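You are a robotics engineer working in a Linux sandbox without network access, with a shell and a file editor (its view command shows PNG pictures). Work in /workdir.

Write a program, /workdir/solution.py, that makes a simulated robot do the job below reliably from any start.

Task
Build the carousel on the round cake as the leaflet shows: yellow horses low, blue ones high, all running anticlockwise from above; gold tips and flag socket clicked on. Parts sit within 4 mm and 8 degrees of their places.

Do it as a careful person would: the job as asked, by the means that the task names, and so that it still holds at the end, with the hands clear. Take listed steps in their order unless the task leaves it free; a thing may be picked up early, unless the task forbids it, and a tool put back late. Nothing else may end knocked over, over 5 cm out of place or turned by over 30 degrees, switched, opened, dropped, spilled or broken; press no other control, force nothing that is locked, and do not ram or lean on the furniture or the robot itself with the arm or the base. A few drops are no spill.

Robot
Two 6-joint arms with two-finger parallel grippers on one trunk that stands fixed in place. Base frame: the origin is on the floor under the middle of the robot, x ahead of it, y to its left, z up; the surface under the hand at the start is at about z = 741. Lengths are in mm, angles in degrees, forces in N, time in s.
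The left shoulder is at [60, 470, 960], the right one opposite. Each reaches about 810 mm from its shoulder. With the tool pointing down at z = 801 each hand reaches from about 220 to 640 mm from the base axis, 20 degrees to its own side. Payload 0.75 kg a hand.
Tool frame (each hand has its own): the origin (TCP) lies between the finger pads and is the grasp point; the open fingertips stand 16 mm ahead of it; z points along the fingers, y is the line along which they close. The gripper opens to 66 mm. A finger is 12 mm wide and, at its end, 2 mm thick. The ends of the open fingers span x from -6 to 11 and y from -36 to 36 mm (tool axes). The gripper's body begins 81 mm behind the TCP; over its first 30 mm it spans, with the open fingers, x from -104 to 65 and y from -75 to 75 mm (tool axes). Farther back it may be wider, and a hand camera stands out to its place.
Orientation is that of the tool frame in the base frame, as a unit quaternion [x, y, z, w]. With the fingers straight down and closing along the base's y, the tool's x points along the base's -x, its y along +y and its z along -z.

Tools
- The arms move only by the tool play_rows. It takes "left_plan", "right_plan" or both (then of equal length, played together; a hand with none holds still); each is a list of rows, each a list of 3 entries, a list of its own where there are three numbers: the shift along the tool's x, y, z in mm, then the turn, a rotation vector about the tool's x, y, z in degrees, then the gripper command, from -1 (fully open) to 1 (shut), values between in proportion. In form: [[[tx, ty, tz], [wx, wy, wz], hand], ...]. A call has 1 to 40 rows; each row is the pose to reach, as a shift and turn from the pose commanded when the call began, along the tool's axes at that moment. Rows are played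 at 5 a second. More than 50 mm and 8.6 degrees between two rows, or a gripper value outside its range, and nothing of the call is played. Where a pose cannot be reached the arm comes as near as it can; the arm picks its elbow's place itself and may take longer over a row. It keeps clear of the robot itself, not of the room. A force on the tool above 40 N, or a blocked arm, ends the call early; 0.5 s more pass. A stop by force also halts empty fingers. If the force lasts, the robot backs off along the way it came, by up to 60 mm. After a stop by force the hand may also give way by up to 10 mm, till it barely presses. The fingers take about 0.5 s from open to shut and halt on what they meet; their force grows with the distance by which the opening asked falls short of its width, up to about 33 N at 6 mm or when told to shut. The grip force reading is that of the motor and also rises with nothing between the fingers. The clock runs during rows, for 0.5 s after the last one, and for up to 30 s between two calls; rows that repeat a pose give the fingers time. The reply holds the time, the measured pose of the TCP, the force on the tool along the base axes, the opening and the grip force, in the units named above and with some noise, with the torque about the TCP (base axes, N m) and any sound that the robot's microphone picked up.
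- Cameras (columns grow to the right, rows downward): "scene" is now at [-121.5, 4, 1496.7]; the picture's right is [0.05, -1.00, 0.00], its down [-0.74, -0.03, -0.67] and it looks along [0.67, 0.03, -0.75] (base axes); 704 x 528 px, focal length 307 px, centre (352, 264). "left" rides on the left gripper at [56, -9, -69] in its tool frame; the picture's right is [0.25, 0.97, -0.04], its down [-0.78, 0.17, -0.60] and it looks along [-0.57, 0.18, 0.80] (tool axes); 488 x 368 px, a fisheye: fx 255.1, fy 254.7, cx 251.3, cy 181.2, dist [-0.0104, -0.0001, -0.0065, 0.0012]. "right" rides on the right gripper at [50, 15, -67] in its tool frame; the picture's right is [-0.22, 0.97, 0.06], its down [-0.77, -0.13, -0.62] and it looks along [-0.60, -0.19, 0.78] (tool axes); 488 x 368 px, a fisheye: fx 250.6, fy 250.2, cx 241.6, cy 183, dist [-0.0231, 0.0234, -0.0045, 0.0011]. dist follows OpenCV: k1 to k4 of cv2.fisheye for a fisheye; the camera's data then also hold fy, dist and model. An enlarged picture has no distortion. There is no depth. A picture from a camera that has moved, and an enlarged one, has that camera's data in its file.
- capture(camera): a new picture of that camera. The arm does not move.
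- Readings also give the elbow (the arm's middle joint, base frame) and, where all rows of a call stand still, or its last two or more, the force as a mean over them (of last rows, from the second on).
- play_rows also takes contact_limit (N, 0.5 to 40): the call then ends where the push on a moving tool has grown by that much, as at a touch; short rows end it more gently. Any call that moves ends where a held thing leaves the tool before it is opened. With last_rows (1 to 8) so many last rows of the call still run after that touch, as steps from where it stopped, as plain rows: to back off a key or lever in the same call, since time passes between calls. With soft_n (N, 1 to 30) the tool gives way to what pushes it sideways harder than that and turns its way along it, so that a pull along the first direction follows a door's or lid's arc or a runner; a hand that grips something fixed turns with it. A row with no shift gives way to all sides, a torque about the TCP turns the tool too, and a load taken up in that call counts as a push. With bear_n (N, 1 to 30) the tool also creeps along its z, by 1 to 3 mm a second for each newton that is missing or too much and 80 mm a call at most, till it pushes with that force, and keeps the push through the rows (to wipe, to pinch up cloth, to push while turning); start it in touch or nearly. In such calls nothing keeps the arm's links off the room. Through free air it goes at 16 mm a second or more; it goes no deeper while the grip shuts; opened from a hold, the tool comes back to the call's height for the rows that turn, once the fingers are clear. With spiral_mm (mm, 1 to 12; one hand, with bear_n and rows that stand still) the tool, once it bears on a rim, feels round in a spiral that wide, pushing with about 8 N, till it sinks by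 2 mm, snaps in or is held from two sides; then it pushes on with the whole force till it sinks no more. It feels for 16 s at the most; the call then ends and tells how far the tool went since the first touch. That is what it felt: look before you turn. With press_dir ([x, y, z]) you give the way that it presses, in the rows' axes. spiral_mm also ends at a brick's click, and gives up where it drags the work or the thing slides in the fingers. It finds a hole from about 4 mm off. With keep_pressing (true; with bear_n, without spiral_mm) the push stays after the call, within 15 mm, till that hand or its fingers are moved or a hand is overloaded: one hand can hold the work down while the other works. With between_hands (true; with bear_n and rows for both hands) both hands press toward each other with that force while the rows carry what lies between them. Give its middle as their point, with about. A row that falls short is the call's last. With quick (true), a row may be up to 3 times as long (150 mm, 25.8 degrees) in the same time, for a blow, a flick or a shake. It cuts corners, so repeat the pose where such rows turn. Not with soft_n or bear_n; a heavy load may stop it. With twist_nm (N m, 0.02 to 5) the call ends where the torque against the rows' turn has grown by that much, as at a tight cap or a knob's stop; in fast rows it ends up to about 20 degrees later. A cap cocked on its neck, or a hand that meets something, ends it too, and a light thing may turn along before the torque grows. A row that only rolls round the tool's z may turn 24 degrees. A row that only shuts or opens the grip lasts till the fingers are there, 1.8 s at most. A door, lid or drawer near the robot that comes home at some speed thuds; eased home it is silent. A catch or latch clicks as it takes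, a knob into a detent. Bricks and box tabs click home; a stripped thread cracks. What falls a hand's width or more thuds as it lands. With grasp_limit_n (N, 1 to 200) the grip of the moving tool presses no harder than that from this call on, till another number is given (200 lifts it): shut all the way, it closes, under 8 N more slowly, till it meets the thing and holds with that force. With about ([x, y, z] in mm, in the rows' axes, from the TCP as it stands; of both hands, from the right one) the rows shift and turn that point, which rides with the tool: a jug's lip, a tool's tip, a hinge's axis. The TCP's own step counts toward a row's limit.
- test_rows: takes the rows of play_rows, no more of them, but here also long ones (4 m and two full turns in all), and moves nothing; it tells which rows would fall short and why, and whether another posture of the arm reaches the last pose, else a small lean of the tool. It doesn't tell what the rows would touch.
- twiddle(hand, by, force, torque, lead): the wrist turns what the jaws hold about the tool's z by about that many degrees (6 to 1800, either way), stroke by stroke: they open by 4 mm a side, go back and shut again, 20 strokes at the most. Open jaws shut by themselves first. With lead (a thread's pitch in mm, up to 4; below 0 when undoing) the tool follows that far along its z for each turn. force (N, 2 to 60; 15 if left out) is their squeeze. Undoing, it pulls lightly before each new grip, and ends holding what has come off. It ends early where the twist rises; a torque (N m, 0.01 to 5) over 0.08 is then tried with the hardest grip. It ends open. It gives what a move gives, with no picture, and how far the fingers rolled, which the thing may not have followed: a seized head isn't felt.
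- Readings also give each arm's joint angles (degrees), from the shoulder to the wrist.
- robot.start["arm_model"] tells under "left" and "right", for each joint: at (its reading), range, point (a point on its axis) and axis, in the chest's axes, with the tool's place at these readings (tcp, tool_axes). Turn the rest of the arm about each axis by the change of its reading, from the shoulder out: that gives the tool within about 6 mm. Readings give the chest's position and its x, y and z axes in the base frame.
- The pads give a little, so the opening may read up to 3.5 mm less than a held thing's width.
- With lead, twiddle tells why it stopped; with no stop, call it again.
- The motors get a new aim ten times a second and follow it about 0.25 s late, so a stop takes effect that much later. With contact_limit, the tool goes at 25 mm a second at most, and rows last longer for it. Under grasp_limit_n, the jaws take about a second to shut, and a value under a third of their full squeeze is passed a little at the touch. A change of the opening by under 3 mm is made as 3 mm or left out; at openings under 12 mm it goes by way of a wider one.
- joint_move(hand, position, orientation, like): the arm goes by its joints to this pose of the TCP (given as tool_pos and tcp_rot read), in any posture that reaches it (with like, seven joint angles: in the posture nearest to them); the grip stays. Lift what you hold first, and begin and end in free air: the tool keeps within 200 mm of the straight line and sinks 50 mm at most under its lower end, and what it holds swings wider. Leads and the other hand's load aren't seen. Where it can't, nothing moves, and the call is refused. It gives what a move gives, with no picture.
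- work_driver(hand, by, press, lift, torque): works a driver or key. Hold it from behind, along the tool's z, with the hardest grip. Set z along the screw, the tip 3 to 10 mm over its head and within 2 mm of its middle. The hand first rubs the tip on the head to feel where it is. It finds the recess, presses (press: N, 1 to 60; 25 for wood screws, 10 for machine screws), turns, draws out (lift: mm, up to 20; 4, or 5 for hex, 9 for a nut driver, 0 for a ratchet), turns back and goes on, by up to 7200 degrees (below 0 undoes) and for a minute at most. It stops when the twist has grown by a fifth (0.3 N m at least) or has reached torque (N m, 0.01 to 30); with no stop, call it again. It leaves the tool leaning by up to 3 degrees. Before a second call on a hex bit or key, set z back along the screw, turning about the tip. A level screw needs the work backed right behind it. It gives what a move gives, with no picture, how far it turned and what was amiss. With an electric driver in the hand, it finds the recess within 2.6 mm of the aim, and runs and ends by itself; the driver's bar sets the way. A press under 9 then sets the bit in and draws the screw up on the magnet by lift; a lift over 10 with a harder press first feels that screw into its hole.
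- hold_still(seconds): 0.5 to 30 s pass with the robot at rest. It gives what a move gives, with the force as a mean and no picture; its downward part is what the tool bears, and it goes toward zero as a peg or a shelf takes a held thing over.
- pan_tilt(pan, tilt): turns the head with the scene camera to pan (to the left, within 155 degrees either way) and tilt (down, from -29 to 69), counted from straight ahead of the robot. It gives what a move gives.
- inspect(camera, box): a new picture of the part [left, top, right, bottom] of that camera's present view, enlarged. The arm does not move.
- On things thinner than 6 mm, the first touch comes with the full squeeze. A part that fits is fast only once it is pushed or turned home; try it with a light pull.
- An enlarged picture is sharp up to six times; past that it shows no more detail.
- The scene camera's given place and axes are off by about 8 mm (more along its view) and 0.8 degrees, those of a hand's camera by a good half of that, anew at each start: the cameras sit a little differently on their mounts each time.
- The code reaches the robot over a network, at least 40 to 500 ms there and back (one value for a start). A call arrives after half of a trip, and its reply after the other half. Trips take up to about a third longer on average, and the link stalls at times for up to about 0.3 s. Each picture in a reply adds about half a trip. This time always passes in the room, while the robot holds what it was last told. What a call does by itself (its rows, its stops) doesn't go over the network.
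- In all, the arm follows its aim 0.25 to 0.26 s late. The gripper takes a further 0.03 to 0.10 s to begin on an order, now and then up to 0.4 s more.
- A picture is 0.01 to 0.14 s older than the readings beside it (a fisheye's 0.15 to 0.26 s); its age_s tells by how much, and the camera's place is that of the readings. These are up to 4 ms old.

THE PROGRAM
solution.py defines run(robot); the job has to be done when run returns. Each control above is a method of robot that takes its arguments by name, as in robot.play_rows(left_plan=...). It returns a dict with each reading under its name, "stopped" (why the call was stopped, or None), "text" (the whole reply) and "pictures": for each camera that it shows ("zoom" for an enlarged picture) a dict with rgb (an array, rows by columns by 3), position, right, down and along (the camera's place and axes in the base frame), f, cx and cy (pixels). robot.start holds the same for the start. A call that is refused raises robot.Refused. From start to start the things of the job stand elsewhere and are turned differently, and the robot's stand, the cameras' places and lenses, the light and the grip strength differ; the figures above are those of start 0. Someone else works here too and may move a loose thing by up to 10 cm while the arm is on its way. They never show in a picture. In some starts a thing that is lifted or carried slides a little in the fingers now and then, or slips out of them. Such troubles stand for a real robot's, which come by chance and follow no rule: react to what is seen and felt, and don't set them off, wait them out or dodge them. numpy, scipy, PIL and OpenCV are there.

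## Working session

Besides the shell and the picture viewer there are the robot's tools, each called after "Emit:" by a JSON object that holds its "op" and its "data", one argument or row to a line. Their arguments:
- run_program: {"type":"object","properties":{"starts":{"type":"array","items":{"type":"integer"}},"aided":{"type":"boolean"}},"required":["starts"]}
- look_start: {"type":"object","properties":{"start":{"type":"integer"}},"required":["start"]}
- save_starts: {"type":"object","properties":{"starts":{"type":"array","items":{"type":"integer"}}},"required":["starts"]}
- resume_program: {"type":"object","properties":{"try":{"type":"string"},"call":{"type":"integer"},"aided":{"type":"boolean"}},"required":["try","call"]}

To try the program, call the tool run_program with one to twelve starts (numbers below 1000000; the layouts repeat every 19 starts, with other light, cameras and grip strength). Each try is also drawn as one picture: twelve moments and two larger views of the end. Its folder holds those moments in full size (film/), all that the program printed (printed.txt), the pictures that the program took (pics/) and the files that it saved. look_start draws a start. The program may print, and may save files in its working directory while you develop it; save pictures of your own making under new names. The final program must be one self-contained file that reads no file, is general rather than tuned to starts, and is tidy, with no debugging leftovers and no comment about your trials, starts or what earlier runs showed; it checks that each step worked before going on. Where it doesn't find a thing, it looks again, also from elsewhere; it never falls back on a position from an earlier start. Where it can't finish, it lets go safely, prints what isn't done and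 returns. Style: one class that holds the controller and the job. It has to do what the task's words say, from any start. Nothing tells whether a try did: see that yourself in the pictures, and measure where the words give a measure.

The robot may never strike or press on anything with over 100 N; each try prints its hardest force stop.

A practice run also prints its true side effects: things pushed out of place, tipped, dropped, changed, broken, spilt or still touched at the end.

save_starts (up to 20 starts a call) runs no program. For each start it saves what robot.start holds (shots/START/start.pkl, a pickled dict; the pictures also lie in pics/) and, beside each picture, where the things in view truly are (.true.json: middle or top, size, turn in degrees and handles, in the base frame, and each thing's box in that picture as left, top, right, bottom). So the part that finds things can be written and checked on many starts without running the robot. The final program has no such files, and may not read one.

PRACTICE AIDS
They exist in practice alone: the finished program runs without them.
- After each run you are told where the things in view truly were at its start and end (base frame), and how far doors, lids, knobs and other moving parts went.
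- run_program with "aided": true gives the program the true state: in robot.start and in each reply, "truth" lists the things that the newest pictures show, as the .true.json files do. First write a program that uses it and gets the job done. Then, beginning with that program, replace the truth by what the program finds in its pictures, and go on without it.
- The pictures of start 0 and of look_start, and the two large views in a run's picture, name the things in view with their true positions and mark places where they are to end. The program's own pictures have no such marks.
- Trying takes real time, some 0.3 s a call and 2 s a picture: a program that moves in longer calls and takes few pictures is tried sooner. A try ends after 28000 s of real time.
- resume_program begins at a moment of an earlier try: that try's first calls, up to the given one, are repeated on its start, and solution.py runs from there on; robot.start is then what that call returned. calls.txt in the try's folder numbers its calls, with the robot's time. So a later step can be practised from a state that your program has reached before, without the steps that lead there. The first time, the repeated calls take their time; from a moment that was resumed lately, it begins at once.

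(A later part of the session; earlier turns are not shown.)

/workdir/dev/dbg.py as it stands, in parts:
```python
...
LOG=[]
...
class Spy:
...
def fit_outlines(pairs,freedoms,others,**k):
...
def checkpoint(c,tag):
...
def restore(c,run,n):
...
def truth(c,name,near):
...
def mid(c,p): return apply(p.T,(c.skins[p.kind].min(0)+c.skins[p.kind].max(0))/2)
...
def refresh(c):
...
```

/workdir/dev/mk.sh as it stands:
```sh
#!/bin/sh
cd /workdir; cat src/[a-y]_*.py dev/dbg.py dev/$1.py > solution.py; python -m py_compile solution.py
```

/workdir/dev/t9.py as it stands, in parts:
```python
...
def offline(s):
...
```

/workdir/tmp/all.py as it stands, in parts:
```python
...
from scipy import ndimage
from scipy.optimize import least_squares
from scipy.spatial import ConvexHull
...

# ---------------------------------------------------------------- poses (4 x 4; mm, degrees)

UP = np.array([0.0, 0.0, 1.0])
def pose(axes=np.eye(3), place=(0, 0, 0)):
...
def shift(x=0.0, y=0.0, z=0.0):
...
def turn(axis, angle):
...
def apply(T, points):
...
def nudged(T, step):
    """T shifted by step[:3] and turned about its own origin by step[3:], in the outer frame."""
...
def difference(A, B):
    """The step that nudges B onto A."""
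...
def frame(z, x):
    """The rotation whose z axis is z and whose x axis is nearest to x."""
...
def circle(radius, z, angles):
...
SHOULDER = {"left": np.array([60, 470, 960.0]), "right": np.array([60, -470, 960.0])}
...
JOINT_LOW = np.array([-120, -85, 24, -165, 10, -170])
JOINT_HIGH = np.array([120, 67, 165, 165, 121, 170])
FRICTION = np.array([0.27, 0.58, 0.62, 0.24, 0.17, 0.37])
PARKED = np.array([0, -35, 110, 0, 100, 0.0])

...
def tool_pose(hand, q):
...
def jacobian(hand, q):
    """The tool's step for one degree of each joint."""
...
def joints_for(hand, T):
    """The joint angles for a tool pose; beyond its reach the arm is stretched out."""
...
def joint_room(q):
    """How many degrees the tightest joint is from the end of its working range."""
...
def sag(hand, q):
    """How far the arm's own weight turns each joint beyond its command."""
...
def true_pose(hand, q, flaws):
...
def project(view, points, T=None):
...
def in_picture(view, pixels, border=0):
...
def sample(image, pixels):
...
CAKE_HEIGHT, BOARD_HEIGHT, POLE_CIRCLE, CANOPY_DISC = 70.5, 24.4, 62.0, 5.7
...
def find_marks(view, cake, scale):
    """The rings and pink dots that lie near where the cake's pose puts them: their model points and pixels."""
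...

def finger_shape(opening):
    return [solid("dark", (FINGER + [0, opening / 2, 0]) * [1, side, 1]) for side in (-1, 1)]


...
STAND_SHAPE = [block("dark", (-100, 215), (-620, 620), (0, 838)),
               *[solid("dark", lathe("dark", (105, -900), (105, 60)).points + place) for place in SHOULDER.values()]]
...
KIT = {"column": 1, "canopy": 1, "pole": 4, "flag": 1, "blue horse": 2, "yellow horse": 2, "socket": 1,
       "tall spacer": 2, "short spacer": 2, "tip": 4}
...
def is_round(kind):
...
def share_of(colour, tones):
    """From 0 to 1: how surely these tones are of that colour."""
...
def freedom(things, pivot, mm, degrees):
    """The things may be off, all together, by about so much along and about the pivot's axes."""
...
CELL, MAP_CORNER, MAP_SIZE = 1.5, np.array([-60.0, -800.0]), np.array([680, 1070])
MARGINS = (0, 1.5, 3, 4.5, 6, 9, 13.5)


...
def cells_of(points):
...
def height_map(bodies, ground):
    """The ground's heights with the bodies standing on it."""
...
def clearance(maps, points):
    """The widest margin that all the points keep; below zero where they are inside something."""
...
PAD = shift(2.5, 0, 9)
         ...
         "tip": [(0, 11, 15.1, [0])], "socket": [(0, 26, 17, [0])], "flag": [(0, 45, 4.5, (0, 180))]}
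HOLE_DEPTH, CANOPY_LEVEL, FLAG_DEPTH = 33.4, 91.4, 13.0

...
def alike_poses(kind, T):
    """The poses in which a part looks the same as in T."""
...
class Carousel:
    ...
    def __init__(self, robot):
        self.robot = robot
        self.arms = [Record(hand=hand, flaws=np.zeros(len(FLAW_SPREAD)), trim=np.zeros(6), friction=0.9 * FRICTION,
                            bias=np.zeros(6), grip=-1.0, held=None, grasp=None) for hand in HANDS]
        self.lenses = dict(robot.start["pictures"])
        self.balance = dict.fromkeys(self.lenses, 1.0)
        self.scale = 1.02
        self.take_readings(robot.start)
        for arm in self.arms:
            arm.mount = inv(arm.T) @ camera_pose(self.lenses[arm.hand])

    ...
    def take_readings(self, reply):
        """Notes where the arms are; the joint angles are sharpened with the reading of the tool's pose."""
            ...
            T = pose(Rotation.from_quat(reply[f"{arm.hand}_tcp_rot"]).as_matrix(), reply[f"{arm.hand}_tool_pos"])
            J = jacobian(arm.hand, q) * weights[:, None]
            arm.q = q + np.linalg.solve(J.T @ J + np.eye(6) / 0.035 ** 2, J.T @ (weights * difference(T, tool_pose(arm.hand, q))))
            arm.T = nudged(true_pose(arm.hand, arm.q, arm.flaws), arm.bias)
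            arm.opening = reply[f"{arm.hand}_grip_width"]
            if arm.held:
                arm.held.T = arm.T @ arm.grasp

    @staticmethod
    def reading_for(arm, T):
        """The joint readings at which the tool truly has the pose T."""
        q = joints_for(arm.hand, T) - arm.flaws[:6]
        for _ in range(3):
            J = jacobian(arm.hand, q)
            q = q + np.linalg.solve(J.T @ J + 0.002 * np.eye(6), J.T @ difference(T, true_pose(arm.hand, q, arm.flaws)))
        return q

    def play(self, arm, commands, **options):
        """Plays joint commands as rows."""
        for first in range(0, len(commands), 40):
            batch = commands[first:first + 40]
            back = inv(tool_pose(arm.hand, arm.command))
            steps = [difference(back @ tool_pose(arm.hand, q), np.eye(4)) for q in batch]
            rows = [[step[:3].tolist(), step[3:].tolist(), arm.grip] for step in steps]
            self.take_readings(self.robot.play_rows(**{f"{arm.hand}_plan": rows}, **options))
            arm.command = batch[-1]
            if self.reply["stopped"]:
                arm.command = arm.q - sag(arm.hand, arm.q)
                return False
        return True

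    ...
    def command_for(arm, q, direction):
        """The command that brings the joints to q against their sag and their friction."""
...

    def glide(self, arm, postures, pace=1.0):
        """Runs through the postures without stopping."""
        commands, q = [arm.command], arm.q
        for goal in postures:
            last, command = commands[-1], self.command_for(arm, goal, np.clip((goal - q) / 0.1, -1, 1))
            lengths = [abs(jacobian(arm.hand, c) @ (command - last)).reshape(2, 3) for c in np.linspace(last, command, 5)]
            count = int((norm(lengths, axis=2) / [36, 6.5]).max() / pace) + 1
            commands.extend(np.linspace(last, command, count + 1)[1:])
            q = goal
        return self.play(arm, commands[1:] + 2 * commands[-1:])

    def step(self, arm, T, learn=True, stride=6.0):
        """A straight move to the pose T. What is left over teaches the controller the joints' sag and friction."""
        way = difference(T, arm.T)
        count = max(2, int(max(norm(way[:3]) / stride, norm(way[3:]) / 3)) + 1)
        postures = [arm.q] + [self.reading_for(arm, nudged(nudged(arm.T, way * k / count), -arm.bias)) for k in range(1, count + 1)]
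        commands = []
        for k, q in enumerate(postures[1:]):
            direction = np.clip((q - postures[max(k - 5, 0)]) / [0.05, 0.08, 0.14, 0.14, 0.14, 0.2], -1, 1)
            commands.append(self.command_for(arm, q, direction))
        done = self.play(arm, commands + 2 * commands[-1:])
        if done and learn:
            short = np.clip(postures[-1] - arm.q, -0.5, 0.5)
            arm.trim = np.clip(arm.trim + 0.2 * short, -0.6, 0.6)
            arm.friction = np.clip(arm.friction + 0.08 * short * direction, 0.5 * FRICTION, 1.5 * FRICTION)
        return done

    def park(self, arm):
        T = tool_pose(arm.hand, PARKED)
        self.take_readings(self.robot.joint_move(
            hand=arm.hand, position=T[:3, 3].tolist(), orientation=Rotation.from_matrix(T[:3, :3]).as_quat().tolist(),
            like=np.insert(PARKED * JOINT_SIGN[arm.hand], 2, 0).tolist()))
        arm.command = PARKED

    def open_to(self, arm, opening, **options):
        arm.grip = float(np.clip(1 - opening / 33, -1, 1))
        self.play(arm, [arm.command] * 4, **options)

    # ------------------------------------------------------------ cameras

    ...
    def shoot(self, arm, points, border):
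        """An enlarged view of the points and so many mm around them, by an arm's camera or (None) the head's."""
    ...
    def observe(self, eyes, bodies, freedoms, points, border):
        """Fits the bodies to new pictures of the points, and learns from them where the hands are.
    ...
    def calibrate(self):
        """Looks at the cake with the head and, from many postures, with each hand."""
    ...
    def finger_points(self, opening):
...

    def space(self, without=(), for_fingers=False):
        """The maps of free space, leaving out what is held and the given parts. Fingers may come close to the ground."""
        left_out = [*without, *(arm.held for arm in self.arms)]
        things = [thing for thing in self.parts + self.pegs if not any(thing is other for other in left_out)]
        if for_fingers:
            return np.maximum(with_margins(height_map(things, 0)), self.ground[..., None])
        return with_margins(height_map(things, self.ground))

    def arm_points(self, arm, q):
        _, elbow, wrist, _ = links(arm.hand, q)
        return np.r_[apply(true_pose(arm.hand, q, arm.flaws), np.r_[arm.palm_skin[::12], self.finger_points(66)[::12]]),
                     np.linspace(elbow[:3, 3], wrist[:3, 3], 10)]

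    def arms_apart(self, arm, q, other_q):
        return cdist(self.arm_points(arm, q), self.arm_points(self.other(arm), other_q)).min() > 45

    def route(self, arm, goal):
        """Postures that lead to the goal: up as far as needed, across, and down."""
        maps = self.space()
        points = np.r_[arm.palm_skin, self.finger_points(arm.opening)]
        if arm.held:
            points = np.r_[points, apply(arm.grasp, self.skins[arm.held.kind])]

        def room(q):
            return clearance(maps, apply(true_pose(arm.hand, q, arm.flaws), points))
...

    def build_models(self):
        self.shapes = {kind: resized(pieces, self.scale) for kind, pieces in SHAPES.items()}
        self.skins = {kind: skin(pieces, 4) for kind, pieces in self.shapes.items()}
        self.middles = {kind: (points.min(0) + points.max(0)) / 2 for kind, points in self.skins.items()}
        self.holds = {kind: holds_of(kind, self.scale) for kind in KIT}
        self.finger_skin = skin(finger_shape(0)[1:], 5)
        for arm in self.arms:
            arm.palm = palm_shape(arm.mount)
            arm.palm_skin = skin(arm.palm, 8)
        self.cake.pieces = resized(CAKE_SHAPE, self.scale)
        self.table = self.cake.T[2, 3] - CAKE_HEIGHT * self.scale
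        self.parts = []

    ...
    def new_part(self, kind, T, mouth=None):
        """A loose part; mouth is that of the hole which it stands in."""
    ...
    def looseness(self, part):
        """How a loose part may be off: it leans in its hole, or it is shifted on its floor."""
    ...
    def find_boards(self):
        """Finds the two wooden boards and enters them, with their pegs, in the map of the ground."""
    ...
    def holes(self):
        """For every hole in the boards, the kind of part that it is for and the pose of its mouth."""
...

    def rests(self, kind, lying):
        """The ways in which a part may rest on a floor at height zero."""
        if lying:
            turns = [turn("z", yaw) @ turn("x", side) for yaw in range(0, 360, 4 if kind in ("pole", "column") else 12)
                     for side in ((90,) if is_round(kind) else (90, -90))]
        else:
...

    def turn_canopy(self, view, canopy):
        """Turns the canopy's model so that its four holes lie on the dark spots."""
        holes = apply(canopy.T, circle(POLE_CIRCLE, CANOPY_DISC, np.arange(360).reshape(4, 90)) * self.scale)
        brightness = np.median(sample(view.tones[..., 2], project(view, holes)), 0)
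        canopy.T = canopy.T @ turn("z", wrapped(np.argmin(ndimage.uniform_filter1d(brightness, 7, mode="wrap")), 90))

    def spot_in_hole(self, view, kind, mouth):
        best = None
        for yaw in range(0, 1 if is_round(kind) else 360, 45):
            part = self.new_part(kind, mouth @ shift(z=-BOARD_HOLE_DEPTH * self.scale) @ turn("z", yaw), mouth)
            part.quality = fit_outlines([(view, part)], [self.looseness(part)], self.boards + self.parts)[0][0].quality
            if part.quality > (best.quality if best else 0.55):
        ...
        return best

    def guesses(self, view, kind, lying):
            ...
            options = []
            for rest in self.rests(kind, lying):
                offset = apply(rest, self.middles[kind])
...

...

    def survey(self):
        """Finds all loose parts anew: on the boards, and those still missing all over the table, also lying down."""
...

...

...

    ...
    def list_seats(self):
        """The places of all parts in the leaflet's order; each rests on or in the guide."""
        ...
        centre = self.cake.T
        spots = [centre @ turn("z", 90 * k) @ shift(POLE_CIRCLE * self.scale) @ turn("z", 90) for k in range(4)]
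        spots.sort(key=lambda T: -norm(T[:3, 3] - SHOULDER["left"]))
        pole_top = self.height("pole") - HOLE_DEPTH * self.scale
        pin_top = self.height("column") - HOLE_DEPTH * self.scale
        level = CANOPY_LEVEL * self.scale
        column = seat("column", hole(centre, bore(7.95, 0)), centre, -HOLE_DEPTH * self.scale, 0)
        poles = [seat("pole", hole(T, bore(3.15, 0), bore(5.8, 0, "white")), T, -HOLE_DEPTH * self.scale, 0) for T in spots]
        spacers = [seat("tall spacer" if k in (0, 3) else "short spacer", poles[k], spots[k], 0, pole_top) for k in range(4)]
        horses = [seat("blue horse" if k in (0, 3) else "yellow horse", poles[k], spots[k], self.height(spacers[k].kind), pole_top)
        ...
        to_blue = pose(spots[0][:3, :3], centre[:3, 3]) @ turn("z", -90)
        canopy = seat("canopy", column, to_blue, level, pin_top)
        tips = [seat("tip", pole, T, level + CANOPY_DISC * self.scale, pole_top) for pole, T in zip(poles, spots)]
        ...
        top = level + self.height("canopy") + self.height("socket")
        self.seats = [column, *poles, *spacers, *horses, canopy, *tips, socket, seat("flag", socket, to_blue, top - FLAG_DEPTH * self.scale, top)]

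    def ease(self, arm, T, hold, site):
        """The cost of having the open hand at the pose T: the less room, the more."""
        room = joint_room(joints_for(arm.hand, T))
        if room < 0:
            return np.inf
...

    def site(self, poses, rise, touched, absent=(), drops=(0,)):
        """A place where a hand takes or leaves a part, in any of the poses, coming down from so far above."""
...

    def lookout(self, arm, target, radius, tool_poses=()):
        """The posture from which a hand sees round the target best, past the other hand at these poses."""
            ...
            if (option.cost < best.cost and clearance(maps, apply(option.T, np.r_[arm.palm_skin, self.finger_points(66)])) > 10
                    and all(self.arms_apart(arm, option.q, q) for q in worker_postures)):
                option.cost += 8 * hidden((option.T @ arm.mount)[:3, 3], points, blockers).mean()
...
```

View /workdir/tmp/a.png

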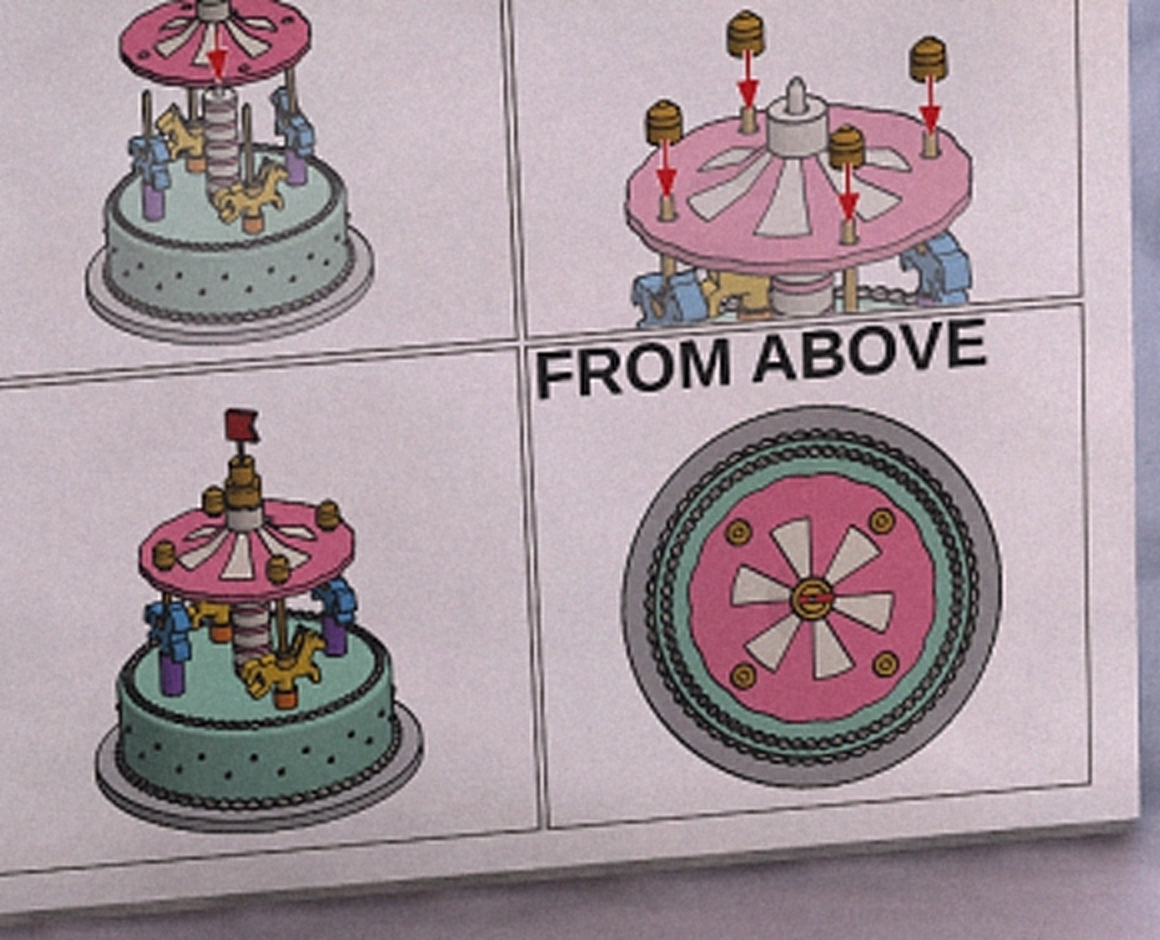

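```bash
cd /workdir && cp -r src tmp/src_v1 && python - <<'E'
import re
def sub(f,a,b,n=1):
    s=open(f).read(); assert s.count(a)>=1,(f,a); open(f,'w').write(s.replace(a,b) if n==0 else s.replace(a,b,n))
def between(f,a,b,new):
    s=open(f).read(); i=s.index(a); j=s.index(b,i) if b else len(s); open(f,'w').write(s[:i]+new+s[j:])
open('dev/ed.py','w').write('''import os; os.chdir('/workdir/src')
import glob
def _f(f): return glob.glob(f+'_*.py')[0] if len(f)==1 else f
def sub(f,a,b,n=1):
    f=_f(f); s=open(f).read(); assert s.count(a)==1 or (n==0 and a in s),(f,a,s.count(a)); open(f,'w').write(s.replace(a,b))
def between(f,a,b,new):
    f=_f(f); s=open(f).read(); i=s.index(a); j=s.index(b,i+1) if b else len(s); open(f,'w').write(s[:i]+new+s[j:])
''')
E
cd dev && python - <<'E'
from ed import *
sub('a','import least_squares','import least_squares, linear_sum_assignment')
sub('a','''# ---------------------------------------------------------------- poses''','''
def require(condition, trouble):
    if not condition:
        raise RuntimeError(trouble)


def without(things, *left_out):
    return [thing for thing in things if not any(thing is other for other in left_out)]


# ---------------------------------------------------------------- poses''')
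sub('a','PARKED =','STIFFNESS = np.radians([43, 265, 227, 78, 45, 10.4])  # N m per degree\nPARKED =')
between('m','    def play(','    @staticmethod\n    def command_for','''    def play(self, arm, commands):
        """Plays joint commands as rows, dividing the long ones."""
        path = [arm.command]
        for command in commands:
            lengths = [(jacobian(arm.hand, q) @ (command - path[-1])).reshape(2, 3) for q in np.linspace(path[-1], command, 5)]
            path.extend(np.linspace(path[-1], command, int((norm(lengths, axis=2) / [36, 6.5]).max()) + 2)[1:])
        for first in range(1, len(path), 40):
            batch = path[first:first + 40]
            back = inv(tool_pose(arm.hand, arm.command))
            steps = [difference(back @ tool_pose(arm.hand, q), np.eye(4)) for q in batch]
            rows = [[step[:3].tolist(), step[3:].tolist(), arm.grip] for step in steps]
            self.take_readings(self.robot.play_rows(**{f"{arm.hand}_plan": rows}))
            arm.command = arm.q if self.reply["stopped"] else batch[-1]
            if arm.held and arm.opening < 1:
                lost, arm.held = arm.held, None
                self.parts = without(self.parts, lost)
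                raise RuntimeError(f"the {lost.kind} slipped out of the fingers")
            require(not self.reply["stopped"], self.reply["stopped"])

''')
between('m','    def glide(','    def step(','''    def glide(self, arm, postures):
        """Runs through the postures without stopping."""
        commands = [self.command_for(arm, goal, np.clip((goal - q) / 0.1, -1, 1)) for q, goal in zip([arm.q, *postures], postures)]
        self.play(arm, commands + 2 * commands[-1:])

''')
sub('m','''        done = self.play(arm, commands + 2 * commands[-1:])
        if done and learn:''','''        self.play(arm, commands + 2 * commands[-1:])
        if learn:''')
sub('m','''1.5 * FRICTION)
        return done
''','''1.5 * FRICTION)

    def press(self, arm):
        """Pushes straight down, harder and harder until something clicks, and lets up again. Tells whether it clicked."""
        rest = arm.q - sag(arm.hand, arm.q)
        per_newton = -np.degrees(jacobian(arm.hand, arm.q)[2]) / 1000 / STIFFNESS
        for force in PRESS_FORCES:
            command = rest + force * per_newton
            self.play(arm, [(arm.command + command) / 2] + [command] * 3)
            clicked = "click" in self.reply["text"].lower()
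            if clicked or norm(self.reply[f"{arm.hand}_contact_force"]) > 33:
                break
        self.play(arm, np.linspace(arm.command, arm.q - sag(arm.hand, arm.q), 5))
        return clicked
''')
sub('a','PARKED =','PRESS_FORCES = (8, 14, 20, 25, 30, 34, 38, 42)\nPARKED =')
sub('m','''opening, **options):''','opening):')
sub('m','''* 4, **options)''','* 4)')
sub('m','held=None, grasp=None)','held=None, grasp=None, hold=None)')

between('n','    def space(','        if for_fingers','''    def space(self, left_out=(), for_fingers=False):
        """The maps of free space, leaving out what is held and the given parts. Fingers may come close to the ground."""
        things = without(self.parts + self.pegs, *left_out, *(arm.held for arm in self.arms))
''')
between('n','    def route(','    def build_models','''    def moving_points(self, arm):
        """The skin of the hand and of what it holds, in the tool's frame."""
        points = np.r_[arm.palm_skin, self.finger_points(arm.opening)]
        return np.r_[points, apply(arm.grasp, self.skins[arm.held.kind])] if arm.held else points

    def route(self, arm, goal):
        """Postures that lead to the goal: up as far as needed, across, and down."""
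        maps, points, other = self.space(), self.moving_points(arm), self.other(arm).q
        least_gap = min(ARM_GAP, self.gap_between_arms(arm, arm.q, other)) - 8

        def room(q):
            return clearance(maps, apply(true_pose(arm.hand, q, arm.flaws), points))

        def apart(q):
            return self.gap_between_arms(arm, q, other) > least_gap

        def ladder(q):
            rungs, T = [q], tool_pose(arm.hand, q)
            for height in range(20, 300, 20):
                rung = np.clip(joints_for(arm.hand, shift(z=height) @ T), np.minimum(JOINT_LOW, q), np.maximum(JOINT_HIGH, q))
                if abs(rung - rungs[-1]).max() > 30 or room(rung) < min(room(q), 6) or not apart(rung):
                    break
                rungs.append(rung)
            return rungs

        up, down = ladder(arm.q), ladder(goal)
        choices = sorted(product(range(len(up)), range(len(down))), key=sum)
        for margin, by_way_of in product((13.5, 9), ([], [PARKED])):
            for i, j in choices:
                corners = [up[i], *by_way_of, down[j]]
                way = np.concatenate([np.linspace(a, b, int(max(abs(b - a) / [1.2, 1.2, 1.5, 4, 4, 6])) + 2)
                                      for a, b in zip(corners, corners[1:])])
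                if all(room(q) >= margin for q in [*corners, *way[::6], *way]) and all(map(apart, [goal, *way[::2]])):
                    return up[1:i + 1] + by_way_of + down[j::-1]
        return None

    def travel(self, arm, goal):
        arm.bias = np.zeros(6)
        way = self.route(arm, goal)
        require(way, f"the {arm.hand} arm found no free way")
        self.glide(arm, way)
        require(abs(arm.q - goal).max() < 4, f"the {arm.hand} arm did not arrive")

    def withdraw(self, arm):
        """Lifts the hand straight up until it is clear of everything."""
        maps, points = self.space(), apply(arm.T, self.moving_points(arm))
        rise = 0
        while clearance(maps, points + rise * UP) < 9 and joint_room(joints_for(arm.hand, shift(z=rise + 5) @ arm.T)) > -3:
            rise += 5
        if rise:
            self.step(arm, shift(z=rise) @ arm.T, learn=False, stride=8)

    def clear_hands(self):
        """Takes both arms out of the work and out of the head's view."""
        for arm in self.arms:
            self.withdraw(arm)
        for arm in sorted(self.arms, key=lambda arm: self.route(arm, PARKED) is None):
            if arm.command is not PARKED:
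                way = self.route(arm, PARKED)
                require(way, f"the {arm.hand} arm found no way back")
                arm.bias = np.zeros(6)
                self.glide(arm, way)
                self.park(arm)

''')
sub('n','''    def arms_apart(self, arm, q, other_q):
        return cdist(self.arm_points(arm, q), self.arm_points(self.other(arm), other_q)).min() > 45''','''    def gap_between_arms(self, arm, q, other_q):
        return cdist(self.arm_points(arm, q), self.arm_points(self.other(arm), other_q)).min()''')
sub('n','''np.r_[arm.palm_skin[::12], self.finger_points(66)[::12]]),
                     np.linspace''','''self.moving_points(arm)[::13]), np.linspace''')
sub('e','MARGINS = (0, 1.5, 3, 4.5, 6, 9, 13.5)','MARGINS = (0, 1.5, 3, 4.5, 6, 9, 13.5)\nARM_GAP = 50')
sub('p','all(self.arms_apart(arm, option.q, q) for','all(self.gap_between_arms(arm, option.q, q) > ARM_GAP for')

between('o','    def turn_canopy','    def spot_in_hole','''    def turn_canopy(self, view, canopy):
        """Turns the canopy's model so that its four holes lie on the dark spots, and its x axis on a white stripe."""
        def tones_at(radius, z, angles):
            return sample(view.tones, project(view, apply(canopy.T, circle(radius, z, angles) * self.scale)))

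        brightness = np.median(tones_at(POLE_CIRCLE, CANOPY_DISC, np.arange(360).reshape(4, 90))[..., 2], 0)
        yaw = np.argmin(ndimage.uniform_filter1d(brightness, 7, mode="wrap"))
        pinkness = share_of("pink", tones_at(36, 13.0, yaw + np.arange(0, 360, 30).reshape(6, 2))).mean(0)
        canopy.T = canopy.T @ turn("z", yaw + 90 * np.argmin(pinkness))

''')
between('p','        spots = [centre @','        pole_top =','''        spots = [centre @ turn("z", 90 * k) @ shift(POLE_CIRCLE * self.scale) @ turn("z", 90) for k in range(4)]
        spots.sort(key=lambda T: -norm(T[:3, 3] - SHOULDER["left"]))
        # The flag points 45 degrees clockwise of a blue horse; either pair may be blue, so it is laid toward the right arm.
        toward = [pose(T[:3, :3], centre[:3, 3]) @ turn("z", -90) for T in spots]
        first = max((0, 1), key=lambda k: abs((toward[k] @ turn("z", -45))[:3, 0] @ (centre[:3, 3] - SHOULDER["right"])))
        blue, to_blue = (first, 3 - first), toward[first]
''')
between('p','        spacers = [seat(','        canopy = seat(','''        spacers = [seat("tall spacer" if k in blue else "short spacer", poles[k], spots[k], 0, pole_top) for k in range(4)]
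        horses = [seat("blue horse" if k in blue else "yellow horse", poles[k], spots[k], self.height(spacers[k].kind), pole_top)
                  for k in sorted(range(4), key=blue.count)]
''')
between('p','        self.seats = [column','    def ease(','''        flag = seat("flag", socket, to_blue @ turn("z", -45), top - FLAG_DEPTH * self.scale, top)
        self.seats = [column, *poles, *spacers, *horses, canopy, *tips, socket, flag]

''')
sub('p','''        room = joint_room(joints_for(arm.hand, T))
''','''        room = joint_room(joints_for(arm.hand, T)) if T[2, 2] < -0.1 and abs(T[2, 1]) < 0.3 else -1
''')
between('p','    def site(','    def lookout(','''    def site(self, poses, rise, touched, drops=(0,)):
        """A place where a hand takes or leaves a part, in any of the poses, coming down from so far above."""
        return Record(poses=poses, rise=rise, drops=drops, palm_maps=self.space(), finger_maps=self.space(touched, True))

    def site_of_part(self, part):
        return self.site(alike_poses(part.kind, part.T), HOVER, [part])

    def site_of_seat(self, seat):
        poses = alike_poses(seat.kind, seat.T) + [seat.T @ turn("z", 180)] * (seat.kind == "flag")
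        threaded = seat.kind.split()[-1] in ("spacer", "horse")
        return self.site(poses, seat.entry + 15, [seat.guide.part], np.arange(0, seat.entry - 12, 6) if threaded else (0,))

    def best_reach(self, arm, hold, site):
        """The cheapest of a site's poses for this hold: its cost, the pose, and how far above it the hand has to stop."""
        best = Record(arm=arm, hold=hold, cost=np.inf)
        for T in site.poses:
            if self.ease(arm, shift(z=site.drops[-1]) @ T @ hold.T, hold, site) < best.cost:
                for drop in site.drops:
                    if drop / 10 > best.cost:
                        break
                    cost = self.ease(arm, shift(z=drop) @ T @ hold.T, hold, site) + drop / 10
                    if cost < best.cost:
                        best.cost, best.T, best.drop = cost, T, drop
        best.cost += hold.cost / 2
        return best

    def reaches(self, kind, site):
        """For each arm and each hold, the best way to reach a part at the site."""
        return [self.best_reach(arm, hold, site) for arm in self.arms for hold in self.holds[kind]]

    def costs(self, kind, sites):
        return np.array([[reach.cost for reach in self.reaches(kind, site)] for site in sites])

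    def free_spots(self, part):
        """Roomy level spots on the boards and on the table between them."""
        heights = height_map(without(self.parts, part) + self.pegs, self.ground)
        corners = np.concatenate([cells_of(apply(board.T, board.pieces[0].points)) for board in self.boards])
        between = cv2.fillConvexPoly(np.zeros(MAP_SIZE, np.uint8), cv2.convexHull(np.int32(corners[:, ::-1])), 1)
        level = (heights < self.floor + 0.5) & (ndimage.morphological_gradient(heights, 3) < 0.5)
        room = ndimage.distance_transform_edt(level & (between > 0)) * CELL
        places = np.moveaxis(np.indices(MAP_SIZE), 0, -1) * CELL + MAP_CORNER
        spots = []
        while len(spots) < 6 and room.max() > 22:
            cell = np.unravel_index(room.argmax(), room.shape)
            spots.append(Record(place=np.r_[places[cell], self.floor[cell]], room=room[cell]))
            room[norm(places - places[cell], axis=2) < 90] = 0
        return spots

    def stages(self, part, at_seat):
        """Sites at which a part can be put down for another hold, each with the cost of the way on to the seat.

        at_seat holds each hold's cost at the seat; the same with such stops on the way is given too."""
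        maps = dict(palm_maps=self.space([part]), finger_maps=self.space([part], True))
        sites = []
        for spot, rest in product(self.free_spots(part), self.rests(part.kind, False, 20) + self.rests(part.kind, True, 30)):
            points = apply(rest, self.skins[part.kind]) - apply(rest, self.middles[part.kind])
            if norm(points[:, :2], axis=1).max() + 6 < spot.room:
                T = shift(*spot.place - apply(rest, self.middles[part.kind]) * [1, 1, 0]) @ rest
                sites.append(Record(poses=alike_poses(part.kind, T), rise=HOVER, drops=(0,), **maps))
        require(sites, f"there is no room to put the {part.kind} down")
        costs, onward = self.costs(part.kind, sites), at_seat
        for _ in range(3):
            from_sites = (costs + onward).min(1) + 10
            onward = np.minimum(at_seat, (costs + from_sites[:, None]).min(0))
        for site, cost in zip(sites, from_sites):
            site.onward = cost
        return sites, onward

    def choose(self, seat):
        """The loose part for a seat and the way to take it, such that its fellows suit the other seats."""
        parts = [part for part in self.parts if part.kind == seat.kind and not part.seated]
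        require(parts, f"no {seat.kind} was found")
        seats = [other for other in self.seats if other.kind == seat.kind and not other.part][:len(parts)]
        takes = [self.reaches(seat.kind, self.site_of_part(part)) for part in parts]
        at_parts = np.array([[reach.cost for reach in row] for row in takes])
        at_seats = self.costs(seat.kind, map(self.site_of_seat, seats))
        k = linear_sum_assignment(np.minimum((at_seats[:, None] + at_parts).min(2), 60))[1][0]
        totals = at_parts[k] + at_seats[0]
        if totals.min() == np.inf:
            k = k if at_parts[k].min() < np.inf else at_parts.min(1).argmin()
            totals = at_parts[k] + self.stages(parts[k], at_seats[0])[1]
        require(totals.min() < np.inf, f"no hand can bring the {seat.kind} to its place")
        return parts[k], takes[k][totals.argmin()]

''')
between('o','    def rests(','    def turn_canopy','''    def rests(self, kind, lying, yaw_step):
        """The ways in which a part may rest on a floor at height zero."""
        if kind in (("canopy",) if lying else ("pole", "column", "flag")):
            return []
        sides = [0] if not lying else [90] if is_round(kind) else [90, -90]
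        turns = [turn("z", yaw) @ turn("x", side) for yaw in range(0, 1 if is_round(kind) and not lying else 360, yaw_step) for side in sides]
        return [shift(z=-apply(T, self.skins[kind])[:, 2].min()) @ T for T in turns]

''')
sub('o','self.rests(kind, lying):','self.rests(kind, lying, 4 if kind in ("pole", "column") else 10):')
between('o','    def survey(',None,'''    def follow_cake(self):
        """Looks whether the cake has been shifted; what stands on it and the seats go along."""
        view = self.shoot(None, self.cake.T[:3, 3] + 20 * UP, 150)
        points, pixels = find_marks(view, self.cake.T, self.scale)
        require(len(points) >= 5, "the cake is not where it was")

        def moved(step):
            return nudged(self.cake.T, np.r_[step[:2], 0, 0, 0, step[2]])

        step = least_squares(lambda s: 3 * (project(view, apply(moved(s), points * self.scale)) - pixels).ravel(), np.zeros(3), loss="soft_l1").x
        motion = moved(step) @ inv(self.cake.T)
        riders = [seat.part for seat in self.seats if seat.part] + [seat.guide.part for seat in self.seats[:5]]
        for thing in [self.cake, *self.seats, *riders]:
            thing.T = motion @ thing.T
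        self.ground = height_map([Record(T=np.eye(4), pieces=STAND_SHAPE), self.cake], self.floor)

    def missing(self, kind):
        return KIT[kind] - sum(part.kind == kind for part in self.parts)

    def survey(self, needed):
        """Checks that the loose parts are where they were, and looks for those that are missing."""
        self.follow_cake()
        views = [self.shoot(None, apply(board.T, np.r_[board.pieces[0].points, [(110, 0, 130)]]), 20) for board in self.boards]
        for part in [part for part in self.parts if not part.seated]:
            points = apply(part.T, self.skins[part.kind])
            view = next((view for view in views if in_picture(view, project(view, points)).all()), None) or self.shoot(None, points, 60)
            if fit_outlines([(view, part)], [self.looseness(part)], [self.cake, *self.boards, *self.parts])[0][0].quality < 0.45:
                self.parts = without(self.parts, part)
        for kind, mouth in self.holes():
            if self.missing(kind) and all(norm((part.T - mouth)[:2, 3]) > 8 for part in self.parts):
                self.parts += filter(None, [self.spot_in_hole(views[kind != "pole"], kind, mouth)])
        for kind in KIT:
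            if self.missing(kind) and self.rests(kind, False, 90):
                self.spot(views, kind, False, self.missing(kind))
''')
sub('f','HOLE_DEPTH, CANOPY','HOVER = 45\nHOLE_DEPTH, CANOPY')
open('q_work.py','w').write('''
    # ------------------------------------------------------------ taking a part and putting it down

    def settle(self, arm, T):
        for _ in range(4):
            self.step(arm, T)
            if norm(difference(T, arm.T)[:3] * [1, 1, 0.8]) < 1.2:
                break

    def carry_to(self, arm, T, **options):
        self.step(arm, T @ inv(arm.grasp), **options)

    def in_hand(self, arm, slack):
        """How the held part may be off between the pads."""
        return freedom([arm.held], arm.T @ PAD, (1.2 * slack, 0.4, 1.2 * slack), (1.2, 2.5 * slack, 1.2))

    def look_at_part(self, arm, part):
        quality = self.observe([arm], [part], [self.looseness(part)], apply(part.T, self.skins[part.kind]), 10)[0, 0]
        if quality < 0.5:
            self.parts = without(self.parts, part)
            raise RuntimeError(f"the {part.kind} is not where it was seen")

    def look_in_hand(self, arm):
        part, grasp = arm.held, arm.grasp
        for slack in (1, 3):
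            if self.observe([arm], [part], [self.in_hand(arm, slack)], apply(part.T, self.skins[part.kind]), 8 * slack)[0, 0] > 0.5:
                return
            arm.grasp, part.T = grasp, arm.T @ grasp

    def take(self, part, reach):
        """Picks the part up and sees how it sits in the hand."""
        arm, hold, part.T = reach.arm, reach.hold, reach.T
        self.open_to(arm, max(50, hold.width + 10))
        self.travel(arm, self.reading_for(arm, shift(z=HOVER) @ part.T @ hold.T))
        self.look_at_part(arm, part)
        self.open_to(arm, hold.width + 10)
        self.step(arm, shift(z=25) @ part.T @ hold.T)
        self.step(arm, shift(z=6) @ part.T @ hold.T)
        self.look_at_part(arm, part)
        self.settle(arm, part.T @ hold.T)
        self.open_to(arm, 0)
        if arm.opening < 1 or abs(arm.opening + 1.6 - hold.width) > 3:
            self.open_to(arm, hold.width + 10)
            raise RuntimeError(f"the fingers did not close on the {part.kind}")
        arm.held, arm.hold, arm.grasp, part.mouth = part, hold, inv(arm.T) @ part.T, None
        arm.grasp[1, 3] -= (arm.grasp @ hold.T @ PAD)[1, 3]
        self.step(arm, shift(z=HOVER) @ arm.T, learn=False)
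        self.look_in_hand(arm)

    def let_go(self, arm):
        arm.held = None
        self.open_to(arm, arm.hold.width + 10)
        self.withdraw(arm)

    def put_down(self, arm, T):
        """Sets the held part down on a free spot."""
        part = arm.held
        self.travel(arm, self.reading_for(arm, shift(z=30) @ T @ inv(arm.grasp)))
        self.look_in_hand(arm)
        self.carry_to(arm, shift(z=8) @ T)
        self.carry_to(arm, shift(z=-1.5) @ T, learn=False, stride=3)
        part.T = shift(*(part.T - T)[:2, 3]) @ T
        self.let_go(arm)

    # ------------------------------------------------------------ fitting a part

    def top_of(self, part):
        return apply(part.T, UP * max(piece.points[:, 2].max() for piece in part.pieces))

    def sway(self, guide):
        """How a guide may be off: what stands in the cake leans a little."""
        lean = 1.0 if self.top_of(guide)[2] > self.cake.T[2, 3] + 20 else 0.2
        return freedom([guide], shift(*guide.T[:2, 3], self.cake.T[2, 3] - 15), 0.4, (lean, lean, 0))

    def look_at_joint(self, arm, seat):
        """Measures the held part and its guide. Gives the part's foot as seen from the guide's top."""
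        part, guide = arm.held, seat.guide.part
        eyes = [arm, self.other(arm)] + [None] * (seat.kind in ("column", "pole", "canopy"))
        for slack in (1, 3):
            points = np.r_[[self.top_of(guide) - 10 * UP], apply(part.T, self.skins[part.kind][self.skins[part.kind][:, 2] < 55])]
            self.qualities = self.observe(eyes, [part, guide], [self.in_hand(arm, slack), self.sway(guide)], points, 10 * slack)
            if self.qualities.max(1).min() > 0.5:
                return part.T[:3, 3] - self.top_of(guide)
        raise RuntimeError(f"the {part.kind} could not be made out over its place")

    def over(self, seat, reach, gap):
        """The pose of a part whose foot is so far above the top of its guide."""
        return pose(reach.T[:3, :3], self.top_of(seat.guide.part) + gap * UP)

    def engage(self, arm, seat, reach):
        """Lines the part up with its guide and lowers it until it has entered."""
        for _ in range(4):
            for _ in range(7):
                offset = self.look_at_joint(arm, seat)
                if norm(offset[:2]) < 0.8 and offset[2] < 7:
                    break
                self.carry_to(arm, self.over(seat, reach, 4))
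            self.carry_to(arm, self.over(seat, reach, -6.5), learn=False, stride=3)
            offset = self.look_at_joint(arm, seat)
            if norm(offset[:2]) < 2 and offset[2] < -3.2:
                return
            self.carry_to(arm, self.over(seat, reach, 8), learn=False)
        raise RuntimeError(f"the {seat.kind} would not go in")

    def fit(self, seat, reach):
        """Brings the held part to its seat while the other hand watches."""
        arm, watcher, part = reach.arm, self.other(reach.arm), reach.arm.held
        end = shift(z=reach.drop) @ reach.T
        stops = [T @ inv(arm.grasp) for T in (self.over(seat, reach, 4), self.over(seat, reach, 50), end)]
        post = self.lookout(watcher, self.top_of(seat.guide.part), 8, stops)
        require(post is not None, f"the place of the {seat.kind} cannot be watched")
        self.open_to(watcher, 66)
        self.travel(watcher, post)
        self.travel(arm, self.reading_for(arm, self.over(seat, reach, 16) @ inv(arm.grasp)))
        self.engage(arm, seat, reach)
        start = self.over(seat, reach, -6.5)
        count = int((start - end)[2, 3] / 25) + 1
        for k in range(1, count + 1):
            goal = shift(z=0 if seat.kind in CLICKED else 1) @ (start + (end - start) * k / count)
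            self.carry_to(arm, goal, learn=False, stride=4)
            require((part.T - goal)[2, 3] < 7, f"the {seat.kind} stuck on its way down")
        if seat.kind in CLICKED:
            self.clicked = self.press(arm)
        part.T = reach.T
        self.let_go(arm)
        self.check_seat(seat, part)

    def check_seat(self, seat, part):
        """Looks whether the part sits where it should."""
        wanted = part.T
        pivot = shift(*part.T[:2, 3], max(part.T[2, 3], self.cake.T[2, 3] - 15))
        play = freedom([part], pivot, (0.8, 0.8, 3), (1.5, 1.5, 0 if is_round(part.kind) else 8))
        self.qualities = self.observe(self.arms, [part], [play], apply(part.T, self.skins[part.kind]), 10)
        self.error = difference(part.T, wanted)
        part.seated, seat.part = True, part

    # ------------------------------------------------------------ the job

    def advance(self, seat):
        """Takes a part and fits it, or puts it down where it can be taken in a better way."""
        self.clear_hands()
        if not any(arm.held for arm in self.arms):
            self.survey(seat.kind)
            self.take(*self.choose(seat))
        arm = next(arm for arm in self.arms if arm.held)
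        site = self.site_of_seat(seat)
        reach = self.best_reach(arm, arm.hold, site)
        if reach.cost < np.inf:
            self.fit(seat, reach)
        else:
            sites, _ = self.stages(arm.held, self.costs(seat.kind, [site])[0])
            site = min(sites, key=lambda site: self.best_reach(arm, arm.hold, site).cost + site.onward)
            self.put_down(arm, self.best_reach(arm, arm.hold, site).T)

    def fill(self, seat):
        for _ in range(8):
            try:
                self.advance(seat)
            except (RuntimeError, self.robot.Refused) as trouble:
                print(f"{seat.kind}: {trouble}; trying again")
            if seat.part:
                return
        raise RuntimeError(f"the {seat.kind} could not be fitted")

    def prepare(self):
        self.calibrate()
        self.build_models()
        self.find_boards()
        self.list_seats()

    def build(self):
        self.prepare()
        for seat in self.seats:
            self.fill(seat)
        self.clear_hands()
''')
E
cat >> dbg.py <<'E'
def after(name):
    def deco(g):
        f=getattr(Carousel,name)
        def w(c,*a,**k):
            t=time.process_time(); r=f(c,*a,**k); c._cpu=time.process_time()-t; g(c,r,*a,**k); return r
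        setattr(Carousel,name,w)
    return deco
@after('choose')
def _(c,r,seat): print('==',c.robot.n,seat.kind,r[1].arm.hand,'cost %.1f'%r[1].cost,'tilt',r[1].hold.tilt,'at',r[0].T[:3,3].round(),'cpu %.1f'%c._cpu)
@after('survey')
def _(c,r,*a):
    m={k:c.missing(k) for k in KIT if c.missing(k)}
    if m or c._cpu>8: print(' survey',c.robot.n,m,'cpu %.1f'%c._cpu)
@after('take')
def _(c,r,p,reach): print(' took',c.robot.n,reach.arm.opening,difference(reach.arm.grasp@reach.hold.T@PAD,PAD).round(1))
@after('look_at_joint')
def _(c,r,arm,seat): print('  j',c.robot.n,r.round(1),lean(arm.held.T).round(1),c.qualities.ravel().round(1))
@after('press')
def _(c,r,arm): print('  press',c.robot.n,r,[(k['F'],round(tool_pose(arm.hand,k['q'])[2,3],1)) for t,k in LOG[-10:] if t=='play' and k['by']=='press'])
@after('check_seat')
def _(c,r,seat,p): print('  end',c.robot.n,c.error.round(1),c.qualities.ravel().round(1),'truth' in c.robot.last and truth(c,p.kind.split()[-1],mid(c,p)))
def go(c,seats):
    for s in seats:
        if not s.part: c.fill(s); checkpoint(c,s.kind)
    c.clear_hands()
E
cat > x9.py <<'E'
def experiment(c):
    restore(c,'020_start27',266); refresh(c); Spy.log=1
    for s in c.seats[1:5]: s.part.T=shift(z=4)@s.part.T
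    c.parts=[p for p in c.parts if p.kind!='canopy']
    go(c,c.seats[13:])
E
sh mk.sh x9; cat > t12.py <<'E'
from t9 import *
for s in eval(sys.argv[1]):
    c,st=offline(s); t0=time.time(); c.find_boards(); c.list_seats(); c.follow_cake=lambda:0; c.survey('column')
    for a in c.arms: a.q=PARKED; a.T=tool_pose(a.hand,PARKED)
    o=[str({k:c.missing(k) for k in KIT if c.missing(k)})]
    for seat in c.seats:
        t1=time.time()
        try:
            p,r=c.choose(seat); l=c.best_reach(r.arm,r.hold,c.site_of_seat(seat))
            o.append('%s%s%d'%(seat.kind[:2],r.arm.hand[0].upper(),r.hold.tilt)+('[STAGE %.0fs]'%(time.time()-t1) if l.cost==np.inf else 'd%d'%l.drop if l.drop else ''))
        except RuntimeError as e:
            o.append(seat.kind+'[FAIL]'); p=next((p for p in c.parts if p.kind==seat.kind and not p.seated),None)
            if p is None: p=c.new_part(seat.kind,seat.T); c.parts.append(p)
        p.T=seat.T; p.seated=True; seat.part=p
    print(s,'%.0fs'%(time.time()-t0),*o,flush=True)
E
(python t12.py 'range(19,29)' > ../tmp/o1 2>&1 & python t12.py 'range(29,38)' > ../tmp/o2 2>&1; wait); cat ../tmp/o1 ../tmp/o2
```

```text
19 37s {} coR44 poL44 poL38 poL38 poL38 taL50d54 shL38 shL38 taL38 yeL15 yeL25 blL32[STAGE 5s] blL25 caR50 tiR44 tiL64 tiR64 tiR50 soR44 flR56
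20 33s {} coR38 poR64 poL38 poL38 poL38 shL50d90 taL56 taL38 shL32 yeL32[STAGE 3s] yeL64 blL38 blL25 caR38 tiR38 tiR64 tiR38 tiR64 soR38 flR38
21 37s {} coR38 poL38 poL38 poL38 poL38 shL38d48 taL38 taL32 shL32 yeL56d42 yeL15 blL25 blL38 caR38 tiR56 tiR15 tiR38 tiR56 soR38 flR44
22 34s {} coR38 poL44 poL44 poL38 poL38 taL44d90 shL50 shL44 taL32 yeL25 yeL25 blue horse[FAIL] blL32 caR38 tiR25 tiR25 tiL50 tiR25 soR38 flR38
23 44s {} coR38 poL44 poL38 poL38 poL38 taL50d78 shL44 shL38 taL32 yeL56 yeL32d24 blL32[STAGE 6s] blL15[STAGE 6s] caR38 tiR25 tiR32 tiR32 tip[FAIL] soR38 flR38
24 35s {} coR38 poL38 poL38 poL38 poL38 shL38d48 taL50 taL38 shL38 yeL15[STAGE 4s] yeL15 blL25 blL25 caR44 tiR44 tiR56 tip[FAIL] tiR56 soR44 flR50
25 32s {} coR38 poL64 poL44 poL38 poL38 taL64d78 shR50d90 shR38 taL38 yeL64 yeL38d24 blL15[STAGE 4s] blL64 caR44 tiR50 tiL44 tiR50 tiL50 soR38 flR38
26 37s {} coR38 poL38 poL38 poL38 poL38 shL32d78 taL38 taL38 shL38 yeL32[STAGE 5s] yeL32d12 blL32 blL25 caR38 tiR56 tiR56 tiR38 tiR56 soR38 flR44
27 35s {} coR38 poL44 poL38 poL38 poL38 taL50d78 shL44 shL44 taL38 yeL32d12 yeL38d30 blL38[STAGE 5s] blL44[STAGE 5s] caR38 tiR32 tiR38 tiR64 tiR38 soR38 flR44
28 37s {} coR38 poL44 poL38 poL38 poL38 shL56 taL50 taL38 shL38 yeL56 yeL15 blL25 blue horse[FAIL] caR44 tiR44 tiR50 tiL50 tiR50 soR44 flR44
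29 35s {} coR44 poL44 poL38 poL38 poL38 taL44d84 shL38 shL32 taL38 yeL-30d12 yeL25d18 blL38[STAGE 6s] blL32d6 caR44 tiR50 tiL50 tiR50 tiR64 soR44 flR56
30 37s {'yellow horse': 1} coR38 poL44 poL38 poL38 poL38 taL56d72 shL44 shR32 taL38 yeL38d30 yellow horse[FAIL] blL32[STAGE 6s] blR38 caR38 tiR25 tiR32 tiR32 tiL38 soR38 flR38
31 39s {} coR38 poL44 poL38 poL38 poL38 taL44d42 shL38 shL38 taL38 yeL25d12 yeL15 blue horse[FAIL] blL25 caR38 tiR50 tiR44 tiR50 tiR38 soR38 flR38
32 38s {} coR38 poL44 poL44 poL38 poL38 shL44d102 taL64 taL38 shL38 yeL32[STAGE 5s] yeL25d12 blL56d6 blL25 caR38 tiR25 tiR44 tiR44 tiR44 soR38 flR38
33 37s {} coR38 poL50 poL38 poL38 poL38 taL38d78 shR44d84 shR38 taL38 yeL25d12 yeL32d12 blL32[STAGE 5s] blL25 caR38 tiR38 tiL44 tiR64 tiL0 soR38 flR38
34 38s {} coR44 pole[FAIL] poL44 poL44 poL38 taL44[STAGE 3s] shL56 shL50 taL38 yeL56 yeL44d36 blL50[STAGE 5s] blL44[STAGE 5s] caR44 tiR44 tiR38[STAGE 4s] tiR44 tiR44 soR44 flR64
35 37s {} coR38 poL44 poL44 poL38 poL38 taL44d42 shL50 shL32 taL38 yeL25d12 yeL25d12 blL38[STAGE 5s] blL25 caR38 tiR15 tiR38 tiR15 tiR38 soR38 flR38
36 35s {} coR38 poL38 poL38 poL38 poL38 taL44d54 shL38 shL32 taL32 yeL25d12 yeL15 blL64d6 blL50 caR38 tiR50 tiR32 tiR15 tip[FAIL] soR38 flR32
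37 39s {} coR38 poL64 poL44 poL38 poL38 shL32[STAGE 3s] taL64d48 taL44 shL38 yeL25[STAGE 5s] yeL32[STAGE 5s] blL56d6 blL38 caR38 tiR44 tiR44 tiR44 tiR44 soR38 flR38
```

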